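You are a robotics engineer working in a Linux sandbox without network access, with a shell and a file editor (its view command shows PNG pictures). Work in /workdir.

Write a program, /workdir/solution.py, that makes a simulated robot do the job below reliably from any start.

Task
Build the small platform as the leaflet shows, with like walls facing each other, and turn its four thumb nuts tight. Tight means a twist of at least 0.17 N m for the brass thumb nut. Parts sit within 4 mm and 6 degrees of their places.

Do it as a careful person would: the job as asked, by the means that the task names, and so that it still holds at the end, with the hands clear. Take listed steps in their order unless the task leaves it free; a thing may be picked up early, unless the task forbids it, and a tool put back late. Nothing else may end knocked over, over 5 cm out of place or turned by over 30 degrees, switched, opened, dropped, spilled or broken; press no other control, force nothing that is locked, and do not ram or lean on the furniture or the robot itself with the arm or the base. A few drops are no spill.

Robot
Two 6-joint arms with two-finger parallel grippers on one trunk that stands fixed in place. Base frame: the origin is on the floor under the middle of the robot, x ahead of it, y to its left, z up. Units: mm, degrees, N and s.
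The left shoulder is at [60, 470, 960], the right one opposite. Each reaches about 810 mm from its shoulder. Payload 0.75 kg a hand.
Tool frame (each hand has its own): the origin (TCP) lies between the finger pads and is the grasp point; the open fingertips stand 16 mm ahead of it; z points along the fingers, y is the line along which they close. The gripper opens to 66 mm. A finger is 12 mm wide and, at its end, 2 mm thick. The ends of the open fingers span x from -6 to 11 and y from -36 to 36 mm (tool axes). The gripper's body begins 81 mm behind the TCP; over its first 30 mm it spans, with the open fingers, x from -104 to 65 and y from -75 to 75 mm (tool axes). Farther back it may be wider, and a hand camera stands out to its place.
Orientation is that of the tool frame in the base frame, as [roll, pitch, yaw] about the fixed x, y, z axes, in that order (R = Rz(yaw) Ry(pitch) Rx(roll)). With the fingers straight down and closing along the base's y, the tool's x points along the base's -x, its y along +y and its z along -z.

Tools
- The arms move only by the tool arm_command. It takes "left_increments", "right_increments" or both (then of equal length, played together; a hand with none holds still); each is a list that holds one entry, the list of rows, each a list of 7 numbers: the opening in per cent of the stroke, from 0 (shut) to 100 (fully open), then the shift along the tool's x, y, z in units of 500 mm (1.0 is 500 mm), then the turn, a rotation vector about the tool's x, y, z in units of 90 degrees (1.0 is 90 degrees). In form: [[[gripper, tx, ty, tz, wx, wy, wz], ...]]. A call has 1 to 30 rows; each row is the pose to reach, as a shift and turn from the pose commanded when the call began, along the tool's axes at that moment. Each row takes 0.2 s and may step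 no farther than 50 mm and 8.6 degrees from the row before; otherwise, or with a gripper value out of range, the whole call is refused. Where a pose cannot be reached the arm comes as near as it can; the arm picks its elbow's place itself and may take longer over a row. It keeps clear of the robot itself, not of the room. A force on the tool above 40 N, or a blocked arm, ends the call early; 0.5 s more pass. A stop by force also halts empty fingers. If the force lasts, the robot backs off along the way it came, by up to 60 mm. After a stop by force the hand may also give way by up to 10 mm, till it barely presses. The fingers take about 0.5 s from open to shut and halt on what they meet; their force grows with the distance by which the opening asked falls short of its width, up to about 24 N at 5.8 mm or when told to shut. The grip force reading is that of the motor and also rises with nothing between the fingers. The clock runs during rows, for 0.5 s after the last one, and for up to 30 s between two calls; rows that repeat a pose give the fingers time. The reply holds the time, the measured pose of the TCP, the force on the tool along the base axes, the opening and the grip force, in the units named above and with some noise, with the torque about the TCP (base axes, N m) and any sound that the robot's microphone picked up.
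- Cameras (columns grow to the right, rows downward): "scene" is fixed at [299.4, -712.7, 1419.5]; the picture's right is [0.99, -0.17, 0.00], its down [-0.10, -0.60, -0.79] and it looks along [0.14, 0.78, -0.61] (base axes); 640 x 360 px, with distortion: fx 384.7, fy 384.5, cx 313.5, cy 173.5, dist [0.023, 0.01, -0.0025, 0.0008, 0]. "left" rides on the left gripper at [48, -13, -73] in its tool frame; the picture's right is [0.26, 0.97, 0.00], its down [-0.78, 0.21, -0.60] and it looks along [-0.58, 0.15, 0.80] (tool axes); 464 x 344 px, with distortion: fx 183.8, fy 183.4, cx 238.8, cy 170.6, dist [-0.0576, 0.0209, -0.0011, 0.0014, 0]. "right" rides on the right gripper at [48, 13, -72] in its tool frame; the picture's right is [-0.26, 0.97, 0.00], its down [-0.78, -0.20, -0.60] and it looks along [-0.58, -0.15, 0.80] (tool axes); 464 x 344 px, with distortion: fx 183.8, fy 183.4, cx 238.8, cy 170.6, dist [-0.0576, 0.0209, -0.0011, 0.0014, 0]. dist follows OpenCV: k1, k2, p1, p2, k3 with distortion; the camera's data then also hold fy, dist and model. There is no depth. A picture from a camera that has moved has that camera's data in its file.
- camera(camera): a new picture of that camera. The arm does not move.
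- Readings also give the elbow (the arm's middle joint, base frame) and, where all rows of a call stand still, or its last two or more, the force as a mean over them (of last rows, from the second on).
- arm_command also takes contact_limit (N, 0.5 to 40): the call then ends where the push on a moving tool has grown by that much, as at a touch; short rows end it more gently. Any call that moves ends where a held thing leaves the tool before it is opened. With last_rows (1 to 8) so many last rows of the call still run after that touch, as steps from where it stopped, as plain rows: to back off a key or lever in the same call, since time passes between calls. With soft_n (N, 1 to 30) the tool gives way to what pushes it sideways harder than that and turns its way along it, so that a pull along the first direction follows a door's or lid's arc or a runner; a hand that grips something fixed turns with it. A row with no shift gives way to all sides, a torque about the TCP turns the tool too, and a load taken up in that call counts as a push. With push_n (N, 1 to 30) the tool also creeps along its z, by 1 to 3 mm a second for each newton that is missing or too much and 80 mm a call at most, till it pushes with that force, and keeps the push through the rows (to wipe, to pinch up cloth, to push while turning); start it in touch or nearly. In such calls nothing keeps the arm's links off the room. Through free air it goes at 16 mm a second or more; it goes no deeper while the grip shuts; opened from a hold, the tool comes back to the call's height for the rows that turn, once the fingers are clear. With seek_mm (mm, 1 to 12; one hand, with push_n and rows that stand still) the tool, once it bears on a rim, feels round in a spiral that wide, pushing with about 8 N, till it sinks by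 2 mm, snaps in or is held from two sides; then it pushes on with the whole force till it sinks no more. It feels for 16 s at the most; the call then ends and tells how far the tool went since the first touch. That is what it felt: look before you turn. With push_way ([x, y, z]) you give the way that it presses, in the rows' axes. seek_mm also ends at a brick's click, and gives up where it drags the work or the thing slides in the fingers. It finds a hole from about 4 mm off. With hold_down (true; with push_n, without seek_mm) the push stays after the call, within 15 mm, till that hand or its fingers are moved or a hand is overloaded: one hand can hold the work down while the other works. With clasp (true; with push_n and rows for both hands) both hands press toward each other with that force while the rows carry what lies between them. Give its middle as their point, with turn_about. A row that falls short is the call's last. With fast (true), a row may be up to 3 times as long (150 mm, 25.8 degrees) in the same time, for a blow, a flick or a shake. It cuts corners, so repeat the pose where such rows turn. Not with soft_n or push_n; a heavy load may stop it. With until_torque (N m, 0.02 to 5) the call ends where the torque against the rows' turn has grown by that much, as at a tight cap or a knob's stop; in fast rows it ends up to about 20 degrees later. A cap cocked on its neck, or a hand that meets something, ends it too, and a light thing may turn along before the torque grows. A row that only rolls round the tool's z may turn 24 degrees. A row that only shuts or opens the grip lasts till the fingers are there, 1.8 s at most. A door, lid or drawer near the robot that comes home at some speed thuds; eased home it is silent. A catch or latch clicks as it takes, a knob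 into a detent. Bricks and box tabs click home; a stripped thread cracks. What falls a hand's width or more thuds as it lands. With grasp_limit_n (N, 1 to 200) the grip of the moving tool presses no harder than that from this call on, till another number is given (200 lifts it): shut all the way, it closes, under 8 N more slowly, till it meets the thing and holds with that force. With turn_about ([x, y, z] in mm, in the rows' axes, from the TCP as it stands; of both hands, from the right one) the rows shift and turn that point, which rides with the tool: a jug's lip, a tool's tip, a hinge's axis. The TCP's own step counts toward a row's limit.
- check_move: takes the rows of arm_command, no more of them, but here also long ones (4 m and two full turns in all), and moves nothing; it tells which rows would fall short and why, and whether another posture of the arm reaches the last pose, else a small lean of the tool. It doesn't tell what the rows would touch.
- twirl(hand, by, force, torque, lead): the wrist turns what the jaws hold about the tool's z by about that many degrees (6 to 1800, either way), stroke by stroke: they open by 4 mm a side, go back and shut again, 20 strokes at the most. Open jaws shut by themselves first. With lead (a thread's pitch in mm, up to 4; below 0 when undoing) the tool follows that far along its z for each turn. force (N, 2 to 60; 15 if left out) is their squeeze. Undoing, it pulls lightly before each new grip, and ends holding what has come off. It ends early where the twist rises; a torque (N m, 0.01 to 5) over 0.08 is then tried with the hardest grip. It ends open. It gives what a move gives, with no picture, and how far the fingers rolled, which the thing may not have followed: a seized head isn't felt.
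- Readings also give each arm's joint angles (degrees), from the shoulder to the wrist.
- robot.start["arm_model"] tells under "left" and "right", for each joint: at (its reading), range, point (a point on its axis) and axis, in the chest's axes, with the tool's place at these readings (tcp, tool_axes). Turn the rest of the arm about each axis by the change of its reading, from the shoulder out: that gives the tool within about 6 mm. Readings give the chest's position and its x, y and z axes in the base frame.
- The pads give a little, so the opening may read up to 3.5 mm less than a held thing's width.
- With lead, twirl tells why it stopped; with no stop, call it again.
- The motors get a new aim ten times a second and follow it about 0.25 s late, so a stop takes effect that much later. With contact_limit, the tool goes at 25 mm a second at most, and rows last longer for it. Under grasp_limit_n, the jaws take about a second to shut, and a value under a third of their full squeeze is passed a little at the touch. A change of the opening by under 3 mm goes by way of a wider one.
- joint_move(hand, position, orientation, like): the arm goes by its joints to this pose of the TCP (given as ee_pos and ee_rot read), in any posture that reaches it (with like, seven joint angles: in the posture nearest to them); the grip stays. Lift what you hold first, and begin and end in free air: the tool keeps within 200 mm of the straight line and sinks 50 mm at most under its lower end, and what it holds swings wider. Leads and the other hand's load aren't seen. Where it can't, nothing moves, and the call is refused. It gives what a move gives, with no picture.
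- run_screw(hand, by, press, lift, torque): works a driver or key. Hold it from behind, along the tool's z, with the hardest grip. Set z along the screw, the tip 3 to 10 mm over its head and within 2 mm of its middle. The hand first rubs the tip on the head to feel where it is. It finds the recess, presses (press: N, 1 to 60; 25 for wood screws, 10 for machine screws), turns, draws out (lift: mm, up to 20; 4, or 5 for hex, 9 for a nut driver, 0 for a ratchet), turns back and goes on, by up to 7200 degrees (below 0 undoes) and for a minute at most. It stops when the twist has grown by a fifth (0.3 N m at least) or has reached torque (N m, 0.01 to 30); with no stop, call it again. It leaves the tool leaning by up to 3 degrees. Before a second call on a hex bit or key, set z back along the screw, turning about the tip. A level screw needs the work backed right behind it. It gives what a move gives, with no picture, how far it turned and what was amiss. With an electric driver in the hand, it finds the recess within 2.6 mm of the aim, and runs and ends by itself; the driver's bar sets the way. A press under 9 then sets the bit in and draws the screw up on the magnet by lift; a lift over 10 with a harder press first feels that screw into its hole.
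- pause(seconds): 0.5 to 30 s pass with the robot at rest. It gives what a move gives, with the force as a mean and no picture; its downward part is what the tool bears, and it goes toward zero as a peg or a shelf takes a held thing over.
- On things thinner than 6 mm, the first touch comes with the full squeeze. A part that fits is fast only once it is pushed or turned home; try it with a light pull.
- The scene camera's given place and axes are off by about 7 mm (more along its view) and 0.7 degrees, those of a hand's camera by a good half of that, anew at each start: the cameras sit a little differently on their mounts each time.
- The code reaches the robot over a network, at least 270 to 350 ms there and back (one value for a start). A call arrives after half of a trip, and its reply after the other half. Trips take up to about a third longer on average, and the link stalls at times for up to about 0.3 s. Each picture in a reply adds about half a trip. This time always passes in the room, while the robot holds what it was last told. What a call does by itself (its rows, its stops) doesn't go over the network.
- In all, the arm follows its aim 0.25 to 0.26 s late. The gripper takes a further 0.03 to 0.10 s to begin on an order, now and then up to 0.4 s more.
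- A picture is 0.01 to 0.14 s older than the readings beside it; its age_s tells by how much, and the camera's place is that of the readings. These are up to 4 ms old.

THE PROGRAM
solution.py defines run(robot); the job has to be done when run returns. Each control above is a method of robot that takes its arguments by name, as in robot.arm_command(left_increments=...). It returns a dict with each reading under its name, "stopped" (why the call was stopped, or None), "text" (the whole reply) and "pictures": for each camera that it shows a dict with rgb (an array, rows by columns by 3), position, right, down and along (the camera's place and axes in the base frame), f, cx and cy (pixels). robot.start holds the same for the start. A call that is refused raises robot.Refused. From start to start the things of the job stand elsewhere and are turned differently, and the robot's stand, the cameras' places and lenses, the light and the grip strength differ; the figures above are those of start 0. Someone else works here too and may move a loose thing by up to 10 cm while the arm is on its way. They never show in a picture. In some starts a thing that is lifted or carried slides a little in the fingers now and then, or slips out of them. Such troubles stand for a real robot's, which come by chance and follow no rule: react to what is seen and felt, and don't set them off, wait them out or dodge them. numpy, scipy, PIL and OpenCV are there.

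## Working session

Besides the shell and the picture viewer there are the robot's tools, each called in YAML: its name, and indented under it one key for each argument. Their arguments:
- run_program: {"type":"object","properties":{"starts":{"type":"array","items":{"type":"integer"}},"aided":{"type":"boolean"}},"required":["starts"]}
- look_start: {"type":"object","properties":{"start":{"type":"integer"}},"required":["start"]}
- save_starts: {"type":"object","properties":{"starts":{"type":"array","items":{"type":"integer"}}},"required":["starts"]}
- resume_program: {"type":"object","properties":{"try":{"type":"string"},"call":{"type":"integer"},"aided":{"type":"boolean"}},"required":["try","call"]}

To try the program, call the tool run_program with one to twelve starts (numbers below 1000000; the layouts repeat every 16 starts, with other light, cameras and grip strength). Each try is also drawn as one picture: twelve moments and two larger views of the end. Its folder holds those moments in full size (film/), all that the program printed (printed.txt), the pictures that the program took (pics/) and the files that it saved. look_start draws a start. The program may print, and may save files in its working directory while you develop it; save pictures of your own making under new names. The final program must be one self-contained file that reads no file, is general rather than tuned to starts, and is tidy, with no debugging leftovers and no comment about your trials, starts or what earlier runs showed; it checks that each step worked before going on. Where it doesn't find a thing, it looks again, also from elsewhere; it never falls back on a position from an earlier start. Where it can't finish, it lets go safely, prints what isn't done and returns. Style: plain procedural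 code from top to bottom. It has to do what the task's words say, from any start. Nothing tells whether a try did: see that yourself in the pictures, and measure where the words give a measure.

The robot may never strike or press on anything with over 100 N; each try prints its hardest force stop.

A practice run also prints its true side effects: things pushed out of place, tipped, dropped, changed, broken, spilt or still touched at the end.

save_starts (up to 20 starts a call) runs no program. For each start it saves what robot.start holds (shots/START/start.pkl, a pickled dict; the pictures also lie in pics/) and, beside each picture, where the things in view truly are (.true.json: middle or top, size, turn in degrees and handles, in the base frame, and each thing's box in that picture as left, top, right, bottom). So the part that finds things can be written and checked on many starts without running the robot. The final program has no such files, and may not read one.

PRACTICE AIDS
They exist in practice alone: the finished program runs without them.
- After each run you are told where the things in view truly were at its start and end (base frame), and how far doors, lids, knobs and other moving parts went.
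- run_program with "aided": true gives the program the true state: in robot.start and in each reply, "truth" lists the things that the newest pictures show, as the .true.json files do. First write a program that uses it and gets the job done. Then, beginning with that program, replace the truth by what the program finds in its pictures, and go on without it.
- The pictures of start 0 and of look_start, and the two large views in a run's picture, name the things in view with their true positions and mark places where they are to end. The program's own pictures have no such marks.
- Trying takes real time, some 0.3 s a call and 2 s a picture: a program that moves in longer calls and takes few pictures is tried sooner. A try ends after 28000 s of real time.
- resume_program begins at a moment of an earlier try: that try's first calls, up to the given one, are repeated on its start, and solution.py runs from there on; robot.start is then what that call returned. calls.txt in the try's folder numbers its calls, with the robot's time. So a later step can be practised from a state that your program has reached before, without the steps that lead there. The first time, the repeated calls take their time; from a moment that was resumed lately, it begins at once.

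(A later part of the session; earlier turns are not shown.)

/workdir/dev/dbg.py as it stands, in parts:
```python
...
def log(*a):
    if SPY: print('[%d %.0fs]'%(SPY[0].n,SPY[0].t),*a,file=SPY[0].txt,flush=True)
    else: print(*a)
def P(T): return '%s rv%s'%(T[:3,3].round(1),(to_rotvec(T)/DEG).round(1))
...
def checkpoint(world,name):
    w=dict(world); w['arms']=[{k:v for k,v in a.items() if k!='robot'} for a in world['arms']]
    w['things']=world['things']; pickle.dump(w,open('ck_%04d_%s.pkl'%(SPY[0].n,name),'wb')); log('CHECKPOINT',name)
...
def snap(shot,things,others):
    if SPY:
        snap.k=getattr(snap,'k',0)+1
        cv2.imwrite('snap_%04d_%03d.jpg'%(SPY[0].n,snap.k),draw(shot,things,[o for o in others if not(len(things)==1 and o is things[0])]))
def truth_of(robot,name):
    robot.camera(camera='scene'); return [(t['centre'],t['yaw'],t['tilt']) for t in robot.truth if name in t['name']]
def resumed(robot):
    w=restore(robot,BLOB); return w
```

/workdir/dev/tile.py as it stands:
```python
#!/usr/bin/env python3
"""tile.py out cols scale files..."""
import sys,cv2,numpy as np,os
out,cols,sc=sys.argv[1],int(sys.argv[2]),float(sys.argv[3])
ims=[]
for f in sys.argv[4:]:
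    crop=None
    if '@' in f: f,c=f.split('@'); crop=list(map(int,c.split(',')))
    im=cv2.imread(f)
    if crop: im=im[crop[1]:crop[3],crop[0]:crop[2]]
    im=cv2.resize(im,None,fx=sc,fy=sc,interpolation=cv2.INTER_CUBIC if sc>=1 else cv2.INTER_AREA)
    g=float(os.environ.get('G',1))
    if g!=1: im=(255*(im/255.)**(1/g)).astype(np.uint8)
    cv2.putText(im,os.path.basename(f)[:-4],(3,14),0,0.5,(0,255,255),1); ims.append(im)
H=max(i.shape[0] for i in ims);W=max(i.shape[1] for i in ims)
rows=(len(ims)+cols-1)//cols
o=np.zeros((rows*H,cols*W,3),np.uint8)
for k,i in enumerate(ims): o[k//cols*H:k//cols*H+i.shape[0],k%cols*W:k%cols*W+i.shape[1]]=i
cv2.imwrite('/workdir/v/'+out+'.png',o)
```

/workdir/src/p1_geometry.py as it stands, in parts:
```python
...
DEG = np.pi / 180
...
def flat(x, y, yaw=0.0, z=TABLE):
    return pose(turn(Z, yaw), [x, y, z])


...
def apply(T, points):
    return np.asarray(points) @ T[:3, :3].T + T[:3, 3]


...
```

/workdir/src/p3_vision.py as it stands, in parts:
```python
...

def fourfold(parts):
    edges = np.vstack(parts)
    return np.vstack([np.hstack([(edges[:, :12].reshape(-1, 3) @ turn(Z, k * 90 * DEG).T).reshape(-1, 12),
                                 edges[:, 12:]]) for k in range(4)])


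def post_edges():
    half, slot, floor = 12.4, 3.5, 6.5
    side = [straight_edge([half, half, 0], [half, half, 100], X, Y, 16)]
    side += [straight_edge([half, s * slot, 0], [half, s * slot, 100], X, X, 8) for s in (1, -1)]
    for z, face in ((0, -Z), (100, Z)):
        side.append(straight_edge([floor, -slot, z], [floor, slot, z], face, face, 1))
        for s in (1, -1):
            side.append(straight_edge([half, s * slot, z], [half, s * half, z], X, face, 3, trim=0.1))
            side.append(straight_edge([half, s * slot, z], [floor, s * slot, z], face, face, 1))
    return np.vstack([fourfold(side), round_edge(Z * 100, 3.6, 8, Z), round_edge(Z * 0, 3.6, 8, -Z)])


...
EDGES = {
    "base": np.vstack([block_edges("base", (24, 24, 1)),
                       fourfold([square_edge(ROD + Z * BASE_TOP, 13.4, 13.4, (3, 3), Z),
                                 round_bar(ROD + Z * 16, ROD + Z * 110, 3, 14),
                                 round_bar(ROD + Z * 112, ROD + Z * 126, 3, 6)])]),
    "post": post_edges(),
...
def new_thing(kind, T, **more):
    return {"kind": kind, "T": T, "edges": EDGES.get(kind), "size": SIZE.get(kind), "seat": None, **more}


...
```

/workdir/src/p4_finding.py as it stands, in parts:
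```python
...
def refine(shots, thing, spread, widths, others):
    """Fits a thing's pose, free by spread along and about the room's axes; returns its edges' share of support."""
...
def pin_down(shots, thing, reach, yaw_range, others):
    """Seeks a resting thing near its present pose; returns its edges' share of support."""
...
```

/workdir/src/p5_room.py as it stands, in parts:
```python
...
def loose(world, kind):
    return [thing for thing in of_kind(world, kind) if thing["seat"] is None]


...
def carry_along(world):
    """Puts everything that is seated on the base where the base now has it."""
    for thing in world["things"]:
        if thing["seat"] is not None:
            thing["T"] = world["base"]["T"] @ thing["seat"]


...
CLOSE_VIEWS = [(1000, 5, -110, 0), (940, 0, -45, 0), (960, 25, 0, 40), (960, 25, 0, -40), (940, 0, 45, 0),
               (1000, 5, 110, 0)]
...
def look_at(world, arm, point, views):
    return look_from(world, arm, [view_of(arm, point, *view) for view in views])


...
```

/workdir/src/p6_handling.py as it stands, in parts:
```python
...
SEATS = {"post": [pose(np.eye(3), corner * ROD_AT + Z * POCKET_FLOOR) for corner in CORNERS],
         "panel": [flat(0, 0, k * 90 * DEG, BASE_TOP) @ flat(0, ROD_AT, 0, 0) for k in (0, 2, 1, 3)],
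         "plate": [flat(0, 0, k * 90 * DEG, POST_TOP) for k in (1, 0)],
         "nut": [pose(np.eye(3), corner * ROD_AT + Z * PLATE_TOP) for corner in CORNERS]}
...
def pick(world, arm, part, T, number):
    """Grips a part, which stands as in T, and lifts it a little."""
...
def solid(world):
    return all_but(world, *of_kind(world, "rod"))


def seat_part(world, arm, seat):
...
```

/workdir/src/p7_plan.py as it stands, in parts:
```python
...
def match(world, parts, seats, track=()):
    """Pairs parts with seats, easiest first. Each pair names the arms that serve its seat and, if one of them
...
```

```bash
cd /workdir; cat src/p7_plan.py dev/dbg.py dev/x6.py dev/x7.py dev/lib.py dev/build.sh dev/resume.sh; python3 dev/mont.py
```

```text
# ---------------------------------------------------------------- which part goes where, by which arm

def free_seats(world, kind, seats):
    taken = [thing["seat"][:2, 3] for thing in of_kind(world, kind) if thing["seat"] is not None]
    return [seat for seat in seats if all(np.linalg.norm(seat[:2, 3] - place) > 5 for place in taken)]


def distance_in_plan(points, thing):
    """How far points are from a thing, seen from above."""
    away = (points - middle_of(thing)) * [1, 1, 0] @ thing["T"][:3, :3]
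    return np.linalg.norm(np.maximum(abs(away) - np.array(thing["size"]) * [1, 1, 0.5], 0), axis=-1)


def in_the_way(part, track):
    return any(distance_in_plan(apply(part["T"], box_corners(part)), ghost).min() < 15 for ghost in track)


def match(world, parts, seats, track=()):
    """Pairs parts with seats, easiest first. Each pair names the arms that serve its seat and, if one of them
    can also pick the part up, how."""
    ends = [[ways_to_seat(world, arm, parts[0], seat) for arm in world["arms"]] for seat in seats]
    table = []
    for part in parts:
        picks = [{} if in_the_way(part, track) else ways_to_pick(world, arm, part) for arm in world["arms"]]
        table.append([])
        for seat_ends in ends:
            users = [arm for arm, end in zip(world["arms"], seat_ends) if end]
            remoteness = min([np.linalg.norm(middle_of(part) - arm["shoulder"]) for arm in users] + [2000])
            options = [{"cost": IMPOSSIBLE + (remoteness / 200) ** 2, "arm": None}]
            for arm, start, end in zip(world["arms"], picks, seat_ends):
                options += [{"cost": start[n][0] + 2 * end[n][0], "arm": arm, "from": start[n][1], "grasp": n,
                             "seat": inverse(world["base"]["T"]) @ end[n][1]} for n in start if n in end]
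            table[-1].append(dict(min(options, key=lambda option: option["cost"]), part=part, users=users))
    rows, columns = linear_sum_assignment([[pair["cost"] for pair in row] for row in table])
    return sorted((table[row][column] for row, column in zip(rows, columns)), key=lambda pair: pair["cost"])


def plan_shift(world, part, users, track):
    """A way to set a part down upright where one of the users has it within easy reach; None if there is none."""
    spots = GRID[::5, 35:-35:5].reshape(-1, 3)
    room = np.min([distance_in_plan(spots, thing) for thing in all_but(world, part) + list(track)]
                  + [spots[:, 0] - np.interp(spots[:, 1], GRID[0, :, 1], world["near edge"]),
                     np.interp(spots[:, 1], GRID[0, :, 1], world["far edge"]) - spots[:, 0]], 0)
    moved = np.linalg.norm((spots - middle_of(part))[:, :2], axis=1)
    reach = np.min([np.linalg.norm((spots - arm["shoulder"])[:, :2], axis=1) for arm in users], 0)
    costs = np.maximum(abs(reach - 430) - 110, 0) / 8 + 4 * ramp(room, 85, 40) + moved / 200
    options = []
    for arm in world["arms"]:
        picks = ways_to_pick(world, arm, part)
        span = np.linalg.norm((spots - arm["shoulder"])[:, :2], axis=1)
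        limit = max([WRIST_REACH - 10 + HAND * abs(GRASPS[part["kind"]][n]["T"][0, 2]) for n in picks] + [0])
        usable = np.flatnonzero((room > 40) & (span < limit) & ((moved > 40) | (lean_of(part["T"]) > 1)))
        for k in usable[np.argsort((costs + 5 * ramp(span, 560, 760))[usable])[:12]]:
            spot = flat(*spots[k, :2], heading_to(arm, spots[k]))
            options += [(costs[k] + picks[n][0] + cost, arm, picks[n][1], n, T)
                        for n, (cost, T) in ways(world, arm, part, spot, picks, 25).items()]
    return min(options, key=lambda option: option[0])[1:] if options else None


def shift_one(world, pairs, track=()):
    """Brings the part of one of these pairs nearer to an arm that serves its seat."""
    for pair in pairs:
        plan = plan_shift(world, pair["part"], pair["users"] or world["arms"], track)
        if plan:
            arm, start, number, end = plan
            pick(world, arm, pair["part"], start, number)
            put_down(world, arm, end)
            return True
    return False


# ---- dev hooks
import pickle, time, traceback, sys
np.set_printoptions(precision=2,suppress=True,linewidth=220)
class Spy:
    def __init__(s,robot):
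        s.r=robot; s.start=robot.start; s.Refused=robot.Refused; s.n=0; s.t=robot.start.get('t',0); s.last={k:v for k,v in robot.start.items() if k not in('pictures','truth')}
        s.f=open('log.pkl','wb'); s.txt=open('log.txt','w'); s.truth=robot.start.get('truth',[]); s.truths=[s.truth]; s.tag=None
    def __getattr__(s,name):
        def f(**kw):
            r=getattr(s.r,name)(**kw); s.n+=1
            if 't' in r: s.t=r['t']; s.last={k:v for k,v in r.items() if k not in('pictures','truth')}
            if name=='camera' and 'truth' in r: s.truth=r['truth']; s.truths.append(s.truth)
            if r.get('stopped'): log('STOPPED',name,r['stopped'])
            for l in r['text'].split('\n'):
                if not l.startswith(('left','right','chest','t:','taken')): log('TEXT',l)
            rr=dict(r); rr['pictures']={c:{k:v for k,v in p.items() if k!='rgb'} for c,p in r.get('pictures',{}).items()}
            pickle.dump(dict(n=s.n,name=name,kw=kw,r=rr,tag=s.tag),s.f); s.f.flush()
            return r
        return f
SPY=[]
def log(*a):
    if SPY: print('[%d %.0fs]'%(SPY[0].n,SPY[0].t),*a,file=SPY[0].txt,flush=True)
    else: print(*a)
def P(T): return '%s rv%s'%(T[:3,3].round(1),(to_rotvec(T)/DEG).round(1))
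def draw(shot,things,others=None,sc=2,gam=.7):
    im=(255*(shot['rgb'][...,::-1]/255.)**gam).astype(np.uint8)
    im=cv2.resize(im,None,fx=sc,fy=sc,interpolation=cv2.INTER_CUBIC)
    for c in cv2.findContours(shot['free'].astype(np.uint8),cv2.RETR_LIST,cv2.CHAIN_APPROX_SIMPLE)[0]: cv2.polylines(im,[(c*sc).astype(np.int32)],True,(255,100,0))
    for t in things:
        if t['edges'] is None: continue
        p,_=seen_edges(shot,t,things if others is None else others)
        for u in project(shot,apply(t['T'],p)): cv2.circle(im,tuple(int(x) for x in((u+.5)*sc-.5)*16),12 if sc>1.2 else 6,(0,255,0),-1,16,4)
    return im
def run(robot):
    SPY.append(Spy(robot)); t0=time.process_time()
    try: main(SPY[0])
    except Exception:
        log(traceback.format_exc()); print('CRASH',traceback.format_exc().strip().split('\n')[-1])
    log('END cpu %.0f'%(time.process_time()-t0))
def checkpoint(world,name):
    w=dict(world); w['arms']=[{k:v for k,v in a.items() if k!='robot'} for a in world['arms']]
    w['things']=world['things']; pickle.dump(w,open('ck_%04d_%s.pkl'%(SPY[0].n,name),'wb')); log('CHECKPOINT',name)
def restore(robot,blob):
    w=pickle.loads(blob)
    for a in w['arms']: a['robot']=robot
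    for t in w['things']: t['edges']=EDGES.get(t['kind']); t['size']=SIZE.get(t['kind'])
    return w
def new_world_dev(robot):
    world={'arms':[new_arm(robot,n) for n in('left','right')],'things':[],'far edge':np.full(GRID.shape[1],900.)}
    for a in world['arms']: relax(a)
    return world
def snap(shot,things,others):
    if SPY:
        snap.k=getattr(snap,'k',0)+1
        cv2.imwrite('snap_%04d_%03d.jpg'%(SPY[0].n,snap.k),draw(shot,things,[o for o in others if not(len(things)==1 and o is things[0])]))
def truth_of(robot,name):
    robot.camera(camera='scene'); return [(t['centre'],t['yaw'],t['tilt']) for t in robot.truth if name in t['name']]
def resumed(robot):
    w=restore(robot,BLOB); return w
def main(robot):
    world=new_world_dev(robot); survey(world); checkpoint(world,'survey')
    log(world['near edge'][::40],world['far edge'][::20])
    for a in world['arms']: log(a['offsets']/DEG,a['shoulder']-SHOULDER[a['name']])
    a=world['arms'][1]; pl=of_kind(world,'plate')[0]
    look_at(world,a,middle_of(pl),[(830,0,0,0),(810,0,60,0),(810,0,-70,0)])
    a=world['arms'][0]; look_at(world,a,middle_of(of_kind(world,'rack')[0])+Z*50,[(890,0,0,0),(890,0,80,0)])
def main(robot):
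    world=resumed(robot); robot.n=148
    for kind,parts,seats in[('post',lambda:loose(world,'post'),SEATS['post']),('panel',lambda:[p for p in loose(world,'panel') if p['colour']=='white'],SEATS['panel'][:2]),
          ('panel',lambda:loose(world,'panel'),SEATS['panel'][2:]),('plate',lambda:loose(world,'plate'),SEATS['plate']),('nut',lambda:loose(world,'nut'),SEATS['nut'])]:
      while parts():
        t0=time.process_time()
        pairs=match(world,parts(),free_seats(world,kind,seats)); p=pairs[0]
        log('plan',kind,time.process_time()-t0,[round(q['cost'],1) for q in pairs])
        if not p['arm']:
            assert shift_one(world,pairs); continue
        pick(world,p['arm'],p['part'],p['from'],p['grasp']); seat_part(world,p['arm'],p['seat']); checkpoint(world,kind)
        log(truth_of(robot,kind))
        if kind=='nut': return
import os; os.environ['OPENBLAS_NUM_THREADS']='1'
import glob,pickle,json,sys,time
for f in sorted(glob.glob('/workdir/src/p[0-9]*.py'))+['/workdir/dev/dbg.py']: exec(compile(open(f).read(),f,'exec'))
def calls(run):
    out=[]
    with open(f'/workdir/runs/{run}/log.pkl','rb') as f:
        while True:
            try: out.append(pickle.load(f))
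            except EOFError: break
    pics=sorted((p for p in glob.glob(f'/workdir/runs/{run}/pics/*.png') if '/000_' not in p),key=lambda p:int(os.path.basename(p).split('_')[0]))
    for c,p in zip([c for c in out if c['name']=='camera'],pics): c['file']=p
    return out
class Fake: pass
def load(run):
    cs=calls(run); rb=Fake(); rb.start=cs[0]['r']
    arms={n:new_arm(rb,n) for n in('left','right')}; shots=[]; truth={}
    for c in cs:
        if 't' in c['r']:
            for a in arms.values(): take_readings(a,c['r'])
        if c['name']=='camera':
            cam=c['kw']['camera']
            for t in c['r'].get('truth',[]): truth[t['name'],tuple(t['centre'])]=t
            if cam!='scene':
                s=new_shot(arms[cam],dict(c['r']['pictures'][cam],rgb=cv2.imread(c['file'])[...,::-1].copy())); s['tag']=c['tag']; s['file']=c['file']; shots.append(s)
    return list(arms.values()),shots,list(truth.values())
def sheet(name,ims,cols=4):
    H=max(i.shape[0] for i in ims);W=max(i.shape[1] for i in ims); rows=(len(ims)+cols-1)//cols
    o=np.zeros((rows*H,cols*W,3),np.uint8)
    for k,i in enumerate(ims): o[k//cols*H:k//cols*H+i.shape[0],k%cols*W:k%cols*W+i.shape[1]]=i if i.ndim==3 else i[...,None]
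    cv2.imwrite('/workdir/v/'+name+'.png',o)
def loadcal(st):
    arms,shots,truth=load('010_start%s'%st); cal,B=pickle.load(open(f'/workdir/runs/010_start{st}/cal.pkl','rb'))
    for a,(o,s,m) in zip(arms,cal): a.update(offsets=o,shoulder=s,mount=m)
    for s in shots: place_shot(s); mask_fingers(s)
    return arms,shots,truth,new_thing('base',B)
def show(arms):
    for a in arms:
        n=new_arm(a['robot'],a['name']); print('   ',a['name'],a['offsets']/DEG,a['shoulder']-SHOULDER[a['name']],a['mount'][:3,3]-n['mount'][:3,3],to_rotvec(a['mount']@inverse(n['mount']))/DEG)
def series(run,name):
    """commanded joints, read joints, joint torques per call"""
    side=1 if name=='right' else -1; sh=SHOULDER[name]; C=None; out=[]
    for c in calls(run):
        kw,r=c['kw'],c['r']
        if c['name']=='joint_move' and kw['hand']==name: C=pose(Rotation.from_euler('xyz',kw['orientation'],degrees=True).as_matrix(),kw['position'])
        elif name+'_increments' in kw and C is not None:
            row=np.array(kw[name+'_increments'][0][-1]); C=C@pose(from_rotvec(row[4:]*90*DEG),row[1:4]*500)
        if 't' not in r or C is None: continue
        q=np.delete(r[name+'_joint angles'],2)*[side,1,1,side,1,side]*DEG; T=forward(sh,q)
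        J=np.array([np.r_[(forward(sh,q+e)[:3,3]-T[:3,3])/1000,to_rotvec(forward(sh,q+e)@inverse(T))] for e in np.eye(6)*1e-5])*1e5
        out.append((backward(sh,C)/DEG,q/DEG,J@np.r_[r[name+'_wrist_force'],r[name+'_ft_torque']]))
    return [np.array(v) for v in zip(*out)]
def plot(name,panels,W=1500,H=190):
    ims=[]
    for curves in panels:
        im=np.full((H,W,3),255,np.uint8); lo=min(np.min(c) for c in curves); hi=max(np.max(c) for c in curves)+1e-9
        for c,col in zip(curves,[(255,0,0),(0,0,255),(0,160,0),(0,0,0)]):
            p=np.c_[np.linspace(60,W-5,len(c)),H-8-(np.array(c)-lo)/(hi-lo)*(H-16)]; cv2.polylines(im,[p.astype(np.int32)],False,col,1,16)
        cv2.putText(im,'%.2f'%hi,(2,14),0,.45,(0,0,0)); cv2.putText(im,'%.2f'%lo,(2,H-5),0,.45,(0,0,0)); im[-1]=0; ims.append(im)
    sheet(name,ims,1)
#!/bin/sh
# build.sh [dev files...]
cd /workdir && cat src/p[0-9]*.py "$@" > solution.py && python3 -c "import ast;ast.parse(open('solution.py').read())" && wc -l solution.py
#!/bin/sh
# resume.sh checkpoint files...
cd /workdir && ck=$1 && shift && python3 -c "
import zlib,base64,sys
print('import zlib,base64\nBLOB=zlib.decompress(base64.b64decode(%r))'%base64.b64encode(zlib.compress(open('$ck','rb').read())))" > dev/blob.py && dev/build.sh dev/dbg.py dev/blob.py "$@"
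0 [ 299.4 -712.7 1419.5] [ 0.1364  0.7821 -0.608 ] 384.7 [311.0, 168.2, 1059.8] [277.1, -81.0, 1070.8] [-0.1, -0.2, 960.2]
    blackpane 535,401,795 y1; blackpane 536,321,795 y1; brassnut 445,96,748 y90; brassnut 451,163,748 y-175; brassnut 540,-81,748 y131; brassnut 558,-145,748 y67; panelrack 535,381,755 y-89; platfbase 629,114,805 y162; slottpost 384,-180,790 y93; slottpost 462,-140,790 y53; slottpost 464,-2,790 y-15; slottpost 703,-185,790 y110; topplat 570,-277,759 y-88; whitepane 534,441,795 y1; whitepane 535,361,795 y1
1 [ 199.9  573.5 1490.4] [ 0.2688 -0.6259 -0.7321] 349.6 [280.3, 71.1, 1044.8] [355.2, -219.5, 1048.6] [-0.0, -0.0, 960.2]
    blackpane 481,198,795 y-9; blackpane 494,277,795 y-9; brassnut 293,-310,748 y-9; brassnut 295,294,748 y-32; brassnut 302,88,748 y166; brassnut 556,-199,748 y-97; panelrack 491,258,755 y-99; platerest 467,-384,748 y-76; platfbase 498,-3,805 y142; slottpost 288,-148,790 y-106; slottpost 389,-251,790 y4; slottpost 439,-168,790 y-29; slottpost 459,-223,790 y-137; topplat 467,-384,759 y-76; whitepane 488,238,795 y-9; whitepane 500,317,795 y-9
2 [ 133.4  878.7 1881.7] [ 0.2262 -0.6023 -0.7656] 498.4 [335.9, 110.6, 995.2] [384.5, -264.9, 977.7] [-0.1, -0.0, 960.1]
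    blackpane 473,210,795 y-20; blackpane 501,285,795 y-20; brassnut 345,382,748 y100; brassnut 354,-353,748 y-8; brassnut 430,434,748 y-143; brassnut 667,-158,748 y-138; panelrack 494,267,755 y-110; platfbase 525,30,805 y177; slottpost 340,-168,790 y-85; slottpost 343,18,790 y69; slottpost 360,-82,790 y-99; slottpost 622,176,790 y-140; topplat 557,-303,759 y-122; whitepane 487,248,795 y-20; whitepane 515,323,795 y-20
3 [ 124.3  642.5 1463. ] [ 0.3196 -0.7026 -0.6357] 418.8 [277.3, 83.7, 1069.4] [362.2, -207.7, 1014.9] [0.0, 0.1, 960.2]
    blackpane 406,168,795 y-1; blackpane 407,248,795 y-1; brassnut 318,55,748 y40; brassnut 526,153,748 y-131; brassnut 591,-193,748 y31; brassnut 640,-161,748 y88; panelrack 407,228,755 y-91; platerest 570,-403,748 y-102; platfbase 468,16,805 y-94; slottpost 283,-86,790 y-30; slottpost 350,-306,790 y-78; slottpost 487,-118,790 y44; slottpost 531,-173,790 y3; topplat 570,-403,759 y-102; whitepane 407,208,795 y-1; whitepane 408,288,795 y-1
4 [ 346.9  466.5 1623.4] [ 0.1467 -0.5286 -0.8361] 363.4 [308.1, 175.2, 1080.3] [328.3, -129.6, 1048.8] [0.2, -0.0, 960.1]
    blackpane 526,207,795 y-14; blackpane 545,285,795 y-14; brassnut 331,125,748 y-174; brassnut 354,226,748 y55; brassnut 367,68,748 y73; brassnut 419,223,748 y-162; panelrack 540,266,755 y-104; platerest 405,-382,748 y-62; platfbase 553,23,805 y24; slottpost 392,-8,790 y-132; slottpost 461,-166,790 y40; slottpost 636,-173,790 y15; slottpost 767,-235,790 y-83; topplat 405,-382,759 y-62; whitepane 536,246,795 y-14; whitepane 555,324,795 y-14
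5 [ 126.4  746.9 1381.1] [ 0.4095 -0.6702 -0.6189] 444.1 [377.0, 180.4, 998.4] [386.2, -157.0, 975.1] [-0.0, 0.0, 959.9]
    blackpane 463,285,795 y-13; blackpane 481,363,795 y-13; brassnut 359,380,748 y-175; brassnut 370,221,748 y-25; brassnut 417,-91,748 y-3; brassnut 502,-35,748 y-69; panelrack 477,344,755 y-103; platerest 395,-335,748 y-107; platfbase 554,116,805 y102; slottpost 299,102,790 y28; slottpost 315,-161,790 y-97; slottpost 380,-201,790 y-172; slottpost 395,-142,790 y-93; topplat 395,-335,759 y-107; whitepane 472,324,795 y-13; whitepane 490,402,795 y-13
6 [ 6.000e-01 -3.963e+02  1.621e+03] [ 0.5059  0.4462 -0.7382] 485.1 [350.0, 228.6, 1027.6] [345.7, -66.4, 994.3] [0.2, 0.1, 959.9]
    blackpane 579,246,795 y-4; blackpane 584,326,795 y-4; brassnut 315,18,748 y-22; brassnut 401,473,748 y-140; brassnut 471,375,748 y-131; brassnut 638,-31,748 y-75; panelrack 583,306,755 y-94; platfbase 496,74,805 y-93; slottpost 318,-38,790 y-111; slottpost 457,272,790 y50; slottpost 463,-148,790 y-101; slottpost 583,-118,790 y-43; topplat 468,-317,759 y-66; whitepane 582,286,795 y-4; whitepane 587,365,795 y-4
7 [-137.3 -500.3 1856.6] [ 0.423   0.441  -0.7916] 498.4 [433.2, 310.2, 1028.7] [335.9, -106.0, 954.2] [0.1, 0.2, 959.8]
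    blackpane 499,324,795 y-12; blackpane 516,402,795 y-12; brassnut 232,-92,748 y99; brassnut 280,-43,748 y30; brassnut 321,71,748 y-24; brassnut 409,314,748 y96; leaflleaf 743,128,873 y-87; panelrack 512,382,755 y-102; platfbase 504,149,805 y8; slottpost 302,120,790 y-119; slottpost 347,-40,790 y-85; slottpost 354,232,790 y131; slottpost 595,15,790 y-21; topplat 401,-218,759 y-80; whitepane 508,363,795 y-12; whitepane 525,441,795 y-12
8 [-211.2  725.8 2201.7] [ 0.3702 -0.4913 -0.7884] 498.4 [349.4, 50.5, 1018.1] [461.3, -357.7, 1006.6] [0.1, 0.1, 960.2]
    blackpane 474,257,795 y8; blackpane 485,178,795 y8; brassnut 373,-165,748 y-18; brassnut 381,217,748 y-50; brassnut 447,-160,748 y-29; brassnut 653,240,748 y-78; panelrack 477,238,755 y-82; platfbase 570,-15,805 y3; slottpost 344,-258,790 y-20; slottpost 506,-198,790 y72; slottpost 591,-178,790 y117; slottpost 696,-222,790 y45; topplat 396,-474,759 y-71; whitepane 469,297,795 y8; whitepane 480,218,795 y8
9 [ 151.6  204.3 1776.4] [ 0.1567 -0.2099 -0.9651] 442.6 [320.5, 149.1, 1004.8] [370.6, -192.4, 1016.4] [-0.1, 0.1, 960.0]
    blackpane 377,283,795 y-18; blackpane 402,359,795 y-18; brassnut 271,208,748 y-91; brassnut 327,-146,748 y-57; brassnut 480,-177,748 y92; brassnut 526,212,748 y154; leaflleaf 726,55,873 y-89; panelrack 396,340,755 y-108; platfbase 386,65,805 y106; slottpost 405,-122,790 y176; slottpost 434,-76,790 y82; slottpost 519,-90,790 y-142; slottpost 557,-198,790 y131; topplat 345,-339,759 y-81; whitepane 390,321,795 y-18; whitepane 414,397,795 y-18
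10 [ -105.1 -1087.7  2043.9] [ 0.3099  0.6527 -0.6914] 498.4 [366.1, 201.5, 992.6] [344.8, -71.8, 988.9] [0.0, -0.2, 960.1]
    blackpane 412,401,795 y2; blackpane 415,321,795 y2; brassnut 309,187,748 y164; brassnut 333,-184,748 y119; brassnut 559,-25,748 y-108; brassnut 578,281,748 y46; panelrack 413,381,755 y-88; platfbase 471,108,805 y-89; slottpost 313,-75,790 y133; slottpost 400,-112,790 y-129; slottpost 451,-62,790 y59; slottpost 629,73,790 y163; topplat 536,-292,759 y-95; whitepane 411,441,795 y2; whitepane 414,361,795 y2
11 [ 145.9 -675.9 1482.5] [ 0.2495  0.7023 -0.6668] 365.4 [335.0, 250.4, 1016.8] [278.6, -75.0, 1065.8] [-0.1, -0.2, 960.0]
    blackpane 510,287,795 y-3; blackpane 514,367,795 y-3; brassnut 288,468,748 y168; brassnut 317,3,748 y-10; brassnut 368,7,748 y-114; panelrack 513,347,755 y-93; platfbase 365,150,805 y-3; slottpost 390,-74,790 y32; slottpost 426,-137,790 y134; slottpost 511,40,790 y-24; slottpost 613,123,790 y-83; topplat 401,-318,759 y-109; whitepane 512,327,795 y-3; whitepane 516,406,795 y-3
12 [ 205.2  809.3 1489.9] [ 0.2268 -0.6965 -0.6808] 377.0 [315.4, 160.3, 1074.1] [330.7, -123.0, 1009.9] [-0.0, -0.0, 960.0]
    blackpane 560,352,795 y16; blackpane 582,275,795 y16; brassnut 452,-129,748 y-141; brassnut 454,281,748 y102; brassnut 496,505,748 y-111; brassnut 643,47,748 y114; panelrack 565,333,755 y-74; platfbase 490,90,805 y-88; slottpost 365,251,790 y-143; slottpost 385,-63,790 y176; slottpost 513,-73,790 y-133; slottpost 677,-118,790 y0; topplat 496,-273,759 y-118; whitepane 549,390,795 y16; whitepane 571,314,795 y16
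13 [ 123.2 -529.6 1640.8] [ 0.3862  0.452  -0.8041] 384.1 [347.7, 56.9, 986.3] [366.8, -198.6, 996.0] [-0.2, 0.1, 959.9]
    blackpane 591,222,795 y30; blackpane 631,153,795 y30; brassnut 351,371,748 y72; brassnut 383,162,748 y-166; brassnut 525,-197,748 y177; brassnut 600,-210,748 y98; panelrack 601,205,755 y-60; platfbase 505,-6,805 y180; slottpost 319,-222,790 y-122; slottpost 480,-211,790 y-89; slottpost 565,-148,790 y55; slottpost 678,56,790 y-178; topplat 486,-386,759 y-71; whitepane 571,257,795 y30; whitepane 611,187,795 y30
14 [ 108.4 -835.3 1777.8] [ 0.2344  0.6606 -0.7132] 498.4 [378.6, 272.8, 1074.0] [336.7, -105.4, 1032.6] [0.2, -0.1, 959.9]
    blackpane 441,457,795 y35; blackpane 487,392,795 y35; brassnut 329,-140,748 y-152; brassnut 329,357,748 y-130; brassnut 432,-146,748 y-107; brassnut 643,417,748 y73; leaflleaf 724,116,873 y-85; panelrack 452,441,755 y-55; platfbase 476,174,805 y-96; slottpost 273,-132,790 y-12; slottpost 396,-18,790 y-120; slottpost 493,36,790 y-60; slottpost 563,-37,790 y25; topplat 489,-278,759 y-96; whitepane 418,490,795 y35; whitepane 464,425,795 y35
15 [ 186.7  994.9 1605.6] [ 0.2249 -0.7381 -0.6361] 498.4 [339.0, 100.1, 1016.3] [326.4, -134.8, 1029.7] [0.3, -0.0, 960.0]
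    blackpane 558,263,795 y-11; blackpane 574,342,795 y-11; brassnut 330,287,748 y162; brassnut 392,378,748 y131; brassnut 407,-137,748 y-45; brassnut 523,-178,748 y73; panelrack 570,322,755 y-101; platerest 479,-335,748 y-70; platfbase 459,79,805 y-11; slottpost 523,-125,790 y127; slottpost 562,-61,790 y78; slottpost 631,7,790 y-123; slottpost 704,-320,790 y-110; topplat 479,-335,759 y-70; whitepane 566,303,795 y-11; whitepane 582,381,795 y-11
```

```bash
cd /workdir; ls runs; ls runs/015_start9 | head -100; tail -60 runs/015_start9/log.txt | cut -c1-220; df -h . | tail -1
```

```text
002_start1
003_start0
004_start0
005_start1
005_start11
005_start6
005_start9
006_start1
006_start6
007_start6
009_start1
010_start0
010_start1
010_start2
010_start3
010_start4
010_start5
010_start6
010_start7
011_start9
012_start9
013_start9
014_start9
015_start9
calls.txt
ck_0189_post.pkl
ck_0211_panel.pkl
ck_0239_panel.pkl
ck_0261_panel.pkl
ck_0282_panel.pkl
ck_0336_plate.pkl
ck_0352_nut.pkl
film
film.png
log.pkl
log.txt
pics
printed.txt
snap_0150_001.jpg
snap_0155_002.jpg
snap_0157_003.jpg
snap_0164_004.jpg
snap_0170_005.jpg
snap_0172_006.jpg
snap_0172_007.jpg
snap_0180_008.jpg
snap_0186_009.jpg
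snap_0189_010.jpg
snap_0192_011.jpg
snap_0197_012.jpg
snap_0199_013.jpg
snap_0199_014.jpg
snap_0202_015.jpg
snap_0208_016.jpg
snap_0211_017.jpg
snap_0214_018.jpg
snap_0220_019.jpg
snap_0222_020.jpg
snap_0222_021.jpg
snap_0230_022.jpg
snap_0236_023.jpg
snap_0239_024.jpg
snap_0242_025.jpg
snap_0247_026.jpg
snap_0249_027.jpg
snap_0249_028.jpg
snap_0252_029.jpg
snap_0258_030.jpg
snap_0261_031.jpg
snap_0264_032.jpg
snap_0268_033.jpg
snap_0270_034.jpg
snap_0270_035.jpg
snap_0273_036.jpg
snap_0279_037.jpg
snap_0282_038.jpg
snap_0286_039.jpg
snap_0293_040.jpg
snap_0295_041.jpg
snap_0295_042.jpg
snap_0301_043.jpg
snap_0303_044.jpg
snap_0303_045.jpg
snap_0309_046.jpg
snap_0311_047.jpg
snap_0311_048.jpg
snap_0317_049.jpg
snap_0319_050.jpg
snap_0319_051.jpg
snap_0327_052.jpg
snap_0333_053.jpg
snap_0336_054.jpg
snap_0340_055.jpg
snap_0345_056.jpg
snap_0347_057.jpg
snap_0347_058.jpg
snap_0352_059.jpg
solution.py
[283 524s] plan plate 0.11882779500000051 [np.float64(6.8)]
[286 533s] pick plate right 20 [ 344.4 -337.3  756. ] rv[0.  0.  8.8] 0.75 [ 0.8 -0.5  0. ] rv[0.  0.  0.2]
[288 538s]   nudge [ 0.02 -1.14 -1.78]
[289 539s]   nudge [2.23 0.95 1.29]
[290 540s]   nudge [ 0.06 -0.21 -1.66]
[291 542s]   shut 27.0 [-0.04 -0.32 -1.74]
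[293 544s]   grip 0.91 [ 0.8 -0.1 -2.1] rv[0.  0.4 0.1] gap 27.0
[295 550s]   grip 0.93 [ 0.1 -0.2 -0.1] rv[-0.1 -0.  -0.1] gap 27.0
[295 550s]   base 0.0 [0. 0. 0.] rv[0. 0. 0.]
[297 554s]   nudge [0.03 0.37 0.36]
[298 556s]   touch 1.2344166774213363 [0.29 1.06] [-0.9 -1.4  6. ]
[299 562s]   wiggle 0.6828471657145201 [1.37 1.3 ] [-2.4 -6.7  1.2]
[300 568s]   wiggle 1.007824214582456 [0.56 1.21] [-3.8 -8.4  0.9]
[301 568s]   grip 0.93 [-0.2  0.2 -0.2] rv[-0.   0.8 -0.6] gap 27.0
[303 570s]   grip 0.92 [ 0.  -0.  -0.1] rv[-0.  -0.1  0. ] gap 27.0
[303 570s]   base 0.0 [0. 0. 0.] rv[0. 0. 0.]
[305 573s]   nudge [-0.1  -0.64  1.09]
[306 576s]   touch 1.2245926437639127 [1.46 1.86] [-0.1  1.6  6.4]
[307 582s]   wiggle 1.0917248226195397 [0.93 0.65] [-2.7 -7.7  0.7]
[308 588s]   wiggle 0.9743119128440867 [0.9 1.6] [-1.  -2.6  2.5]
[309 588s]   grip 0.91 [-0.3 -0.  -0.1] rv[ 0.3  1.2 -0.3] gap 27.0
[311 590s]   grip 0.93 [ 0.  0. -0.] rv[-0.1 -0.3 -0. ] gap 27.0
[311 590s]   base 0.0 [0. 0. 0.] rv[0. 0. 0.]
[313 593s]   nudge [-0.09 -0.19  1.31]
[314 596s]   touch 1.0482463392546606 [1.05 1.06] [-1.6 -1.1  5.8]
[315 602s]   wiggle 1.0669162606293412 [1.32 1.51] [-2.2 -8.2  1.6]
[316 608s]   wiggle 1.0586422189866198 [1.46 1.59] [-4.3 -8.2  1.1]
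[317 608s]   grip 0.92 [-0.1  0.  -0.1] rv[0.3 1.  0. ] gap 27.0
[319 610s]   grip 0.9 [0. 0. 0.] rv[0. 0. 0.] gap 27.0
[319 610s]   base 0.0 [0. 0. 0.] rv[0. 0. 0.]
[321 613s]   nudge [0.73 0.64 1.69]
[322 614s]   nudge [-0.08 -1.73  0.05]
[323 616s]   nudge [ 0.37 -0.88  0.36]
[324 618s]   touch 0.823014873687157 [1.49 0.78] [-0.6 -2.   4.9]
[325 624s]   wiggle 0.7652616759269222 [1.54 0.76] [-2.4 -6.4  1.1]
[326 630s]   wiggle 0.9787435952564465 [1.39 2.05] [-2.8 -7.4  0.4]
[327 630s]   grip 0.93 [-0.1  0.  -0.1] rv[ 0.2  0.7 -0.1] gap 27.0
[329 634s]   down 4 19.68247681811124 [3.45 3.26] [-0.3  2.2 12.8]
[330 640s]   wiggle 19.829689067357435 [1.39 1.49] [-3.3 -7.2  1. ]
[331 643s]   down -4 19.425674395312058 [4.51 5.16] [-3.4 -6.3 13.8]
[332 649s]   wiggle 19.67298710717671 [0.66 1.79] [-2.3 -6.5  1.4]
[333 649s]   grip 0.9 [-0.2  0.  -0.5] rv[0.2 0.7 0. ] gap 27.0
[333 649s]   end 20.243484770591408
[336 653s]   seated 0.13217308345620163 [ 2.1 -5.1  0. ] rv[ 0.   0.  -2.2]
[336 653s] CHECKPOINT plate
[337 653s] [([387.0, 62.0, 872.0], -75.0, 0), ([345.0, -339.0, 748.0], -81.0, 0)]
[337 653s] plan nut 0.6193484849999997 [np.float64(3.9), np.float64(3.9), np.float64(3.9), 200.0]
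[340 665s] pick nut left 0 [526.7 213.6 740. ] rv[  0.   0. -30.] 0.71 [-0.3 -0.4  0. ] rv[0. 0. 0.]
[342 670s]   nudge [-0.1   1.28  0.89]
[343 671s]   shut 22.9 [-1.05  1.03  1.07]
[345 673s]   grip 0.72 [ 0.4  0.5 -1.6] rv[ 0.1 -0.7  0. ] gap 22.9
[347 678s]   grip 0.83 [ 0.3 -0.  -0.4] rv[-0.   0.7 -0. ] gap 22.9
[347 678s]   base 0.41 [-1.7 -0.3  0. ] rv[0.  0.  0.1]
[349 682s]   touch 4.4916200571981335 [ 1.81 -1.88] [-0.8  1.4 15.1]
[350 689s]   wiggle 3.9025832739348516 [ 2.8  -2.91] [ 2.5 -4.2  6.2]
[351 695s]   wiggle 3.7946674701341863 [ 2.53 -2.34] [ 1.2 -4.3  4.5]
[352 695s]   grip 0.78 [-0.   0.1 -1.2] rv[0.  0.4 0. ] gap 22.7
[352 695s] CHECKPOINT nut
[353 695s] [([271.0, 208.0, 748.0], -91.0, 0), ([311.0, 104.0, 883.0], 138.0, 0), ([480.0, -177.0, 748.0], 92.0, 0), ([327.0, -146.0, 748.0], -57.0, 0)]
[353 695s] END cpu 9
/dev/vda        252G  2.3G   79G   3% /
```

```bash
cd /workdir; R=runs/015_start9; python3 dev/tile.py a 3 0.6 $R/snap_0282_038.jpg $R/snap_0286_039.jpg $R/snap_0295_042.jpg $R/snap_0301_043.jpg $R/snap_0336_054.jpg $R/snap_0340_055.jpg $R/snap_0347_058.jpg $R/snap_0352_059.jpg $R/snap_0270_035.jpg; ls v | head -50
```

```text
a.png
b.png
m0.png
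m1.png
m2.png
m3.png
```

View /workdir/v/a.png

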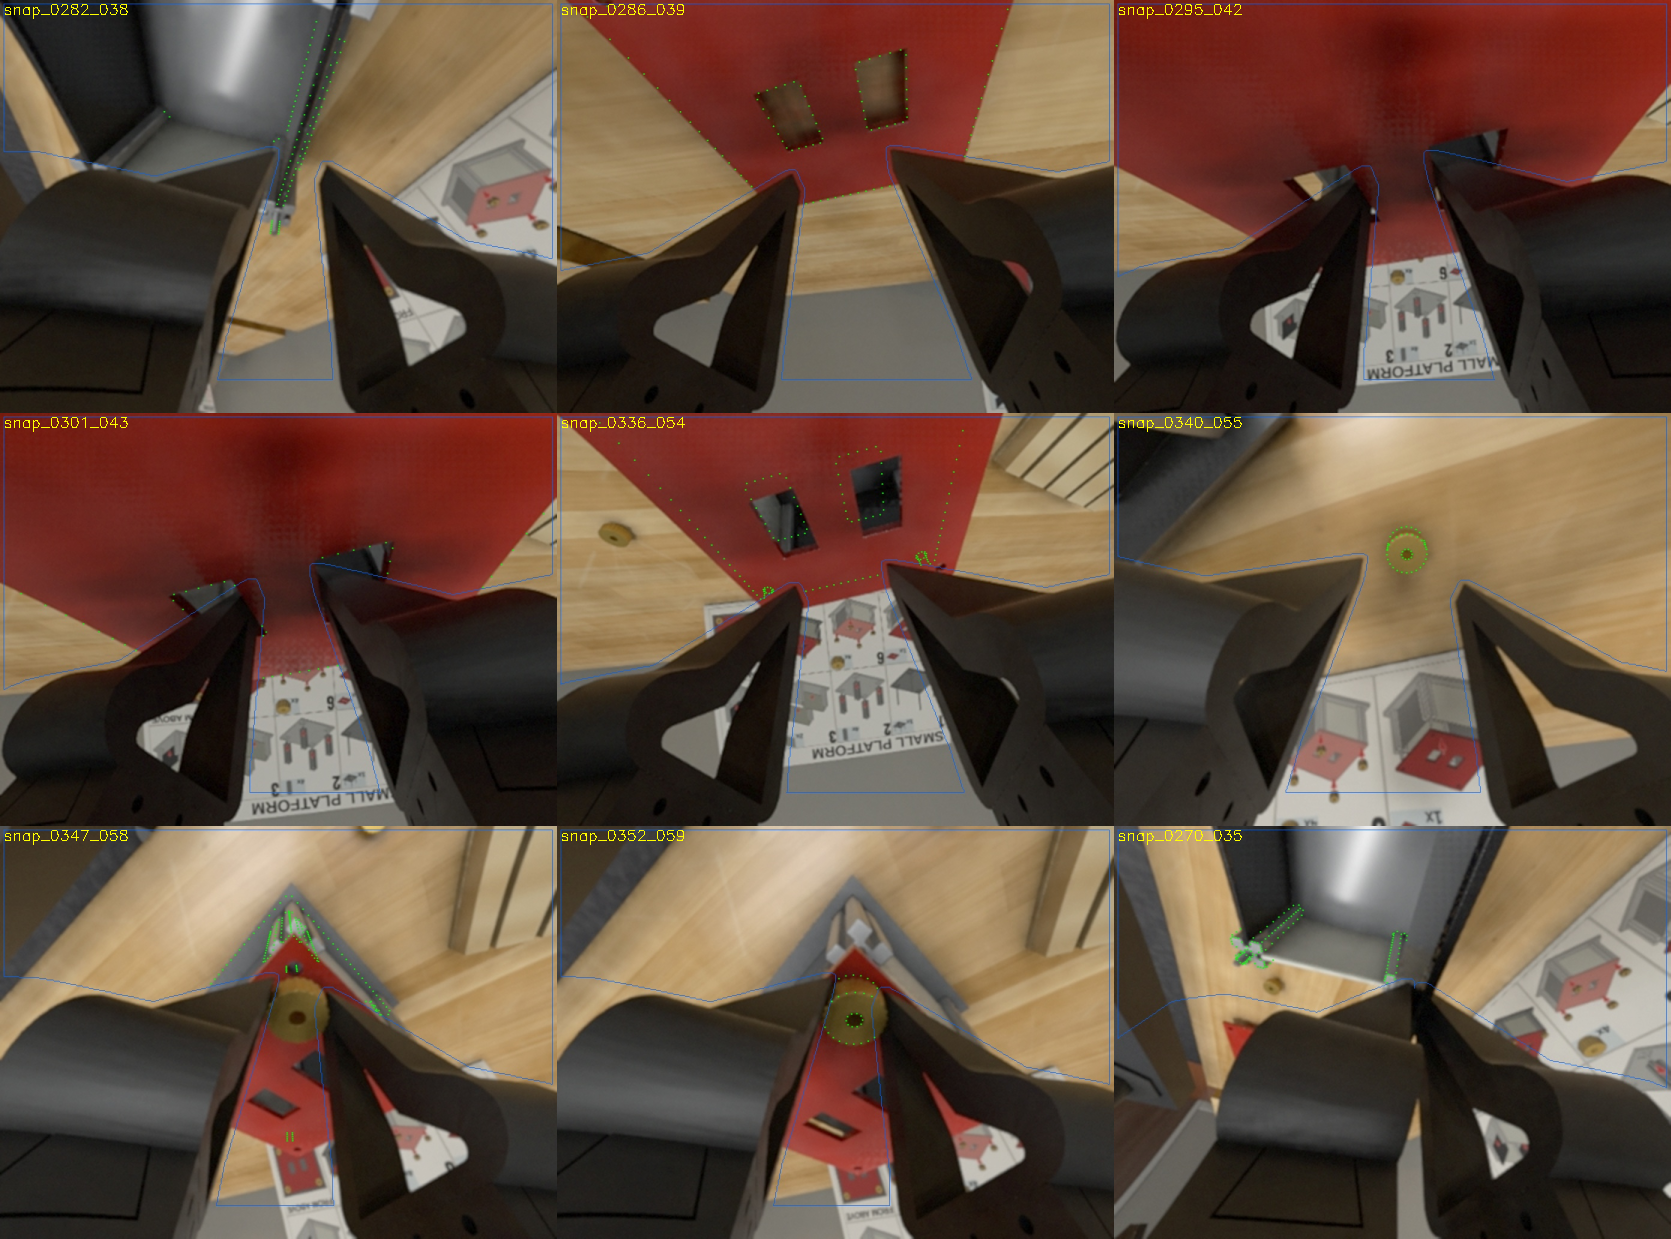

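```bash
cd /workdir
python3 - <<'E'
import re
p='src/p3_vision.py'; s=open(p).read()
old=s[s.index("def fourfold(parts):"):s.index("def post_edges")]
new='''def moved_edges(edges, T):
    return np.hstack([apply(T, edges[:, :3]), (edges[:, 3:12].reshape(-1, 3) @ T[:3, :3].T).reshape(-1, 9), edges[:, 12:]])


def fourfold(parts):
    return np.vstack([moved_edges(np.vstack(parts), flat(0, 0, k * 90 * DEG, 0)) for k in range(4)])


'''
s=s.replace(old,new); open(p,'w').write(s)
E
cat > dev/x8.py <<'E'
def assembly(world):
    parts=[moved_edges(t['edges'],t['seat']) for t in world['things'] if t['seat'] is not None and t['kind']!='rod']
    return new_thing('base',world['base']['T'],edges=np.vstack([EDGES['base']]+parts))
def main(robot):
    world=resumed(robot); robot.n=282; base=world['base']; L,R=world['arms']
    log(P(base['T']),truth_of(robot,'base'))
    for arm in (L,R):
        shots=look_at(world,arm,base['T'][:3,3]+Z*60,CLOSE_VIEWS)
        whole=assembly(world)
        log(arm['name'],'all',pin_down(shots,whole,12,5*DEG,solid(world)),P(whole['T'])); base['T']=whole['T']; carry_along(world)
        T=base['T']
        for th in (whole,base):
            th['T']=T; log(' again',refine(shots,th,[2,2,0,0,0,DEG],(1.5,1,.7),solid(world)),P(th['T']))
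            for s in shots:
                th['T']=T; log('   one',refine([s],th,[2,2,0,0,0,DEG],(1.5,1,.7),solid(world)),P(th['T']))
        base['T']=T
        for s in shots: snap(s,[assembly(world)],solid(world))
    p=match(world,loose(world,'plate'),SEATS['plate'][:1])[0]; log(p['cost'])
    arm=p['arm']; seat=p['seat']; part=p['part']
    pick(world,arm,part,p['from'],p['grasp'])
    checkpoint(world,'held')
    seat_part(world,arm,seat)
    log(truth_of(robot,'plat'))
    checkpoint(world,'plate')
E
dev/resume.sh runs/015_start9/ck_0282_panel.pkl dev/x8.py
```

```text
1370 solution.py
```

resume_program:
  try: "015_start9"
  call: 282
  aided: true

```text
start 9: the program ran to its end; ended at 616 s after 45 calls; force stops 0; side effects: none; picture: runs/016_start9/film.png
truly, at the start (base frame, mm): platform base middle [386.0, 65.0, 805.0], turned 106.0 degrees; slotted post middle [557.0, -198.0, 790.0], turned 131.0 degrees; slotted post middle [519.0, -90.0, 790.0], turned -142.0 degrees; slotted post middle [434.0, -76.0, 790.0], turned 82.0 degrees; slotted post middle [405.0, -122.0, 790.0], turned 176.0 degrees; white wall panel middle [414.0, 397.0, 795.0], turned -18.0 degrees; black wall panel middle [402.0, 359.0, 795.0], turned -18.0 degrees; black wall panel middle [377.0, 283.0, 795.0], turned -18.0 degrees; white wall panel middle [390.0, 321.0, 795.0], turned -18.0 degrees; top plate middle [345.0, -339.0, 759.0], turned -81.0 degrees; brass thumb nut middle [271.0, 208.0, 748.0], turned -91.0 degrees; brass thumb nut middle [526.0, 212.0, 748.0], turned 154.0 degrees; brass thumb nut middle [480.0, -177.0, 748.0], turned 92.0 degrees; brass thumb nut middle [327.0, -146.0, 748.0], turned -57.0 degrees; panel rack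 middle [396.0, 340.0, 755.0], turned -108.0 degrees; leaflet middle [726.0, 55.0, 873.0], turned -89.0 degrees
truly, at the end (base frame, mm): platform base middle [385.0, 66.0, 805.0], turned 105.0 degrees; slotted post middle [338.0, -17.0, 800.0], turned -165.0 degrees; slotted post middle [303.0, 113.0, 800.0], turned -75.0 degrees; slotted post middle [468.0, 18.0, 800.0], turned 15.0 degrees; slotted post middle [433.0, 148.0, 800.0], turned -164.0 degrees; white wall panel middle [369.0, 131.0, 801.0], turned 15.0 degrees; black wall panel middle [450.0, 82.0, 801.0], turned -75.0 degrees; black wall panel middle [320.0, 47.0, 801.0], turned -75.0 degrees; white wall panel middle [404.0, 0.0, 801.0], turned 15.0 degrees; top plate middle [385.0, 67.0, 853.0], turned 15.0 degrees; brass thumb nut middle [271.0, 208.0, 748.0], turned -91.0 degrees; brass thumb nut middle [526.0, 212.0, 748.0], turned 154.0 degrees; brass thumb nut middle [480.0, -177.0, 748.0], turned 92.0 degrees; brass thumb nut middle [327.0, -146.0, 748.0], turned -57.0 degrees; panel rack middle [396.0, 340.0, 755.0], turned -108.0 degrees; leaflet middle [726.0, 55.0, 873.0], turned -89.0 degrees
```

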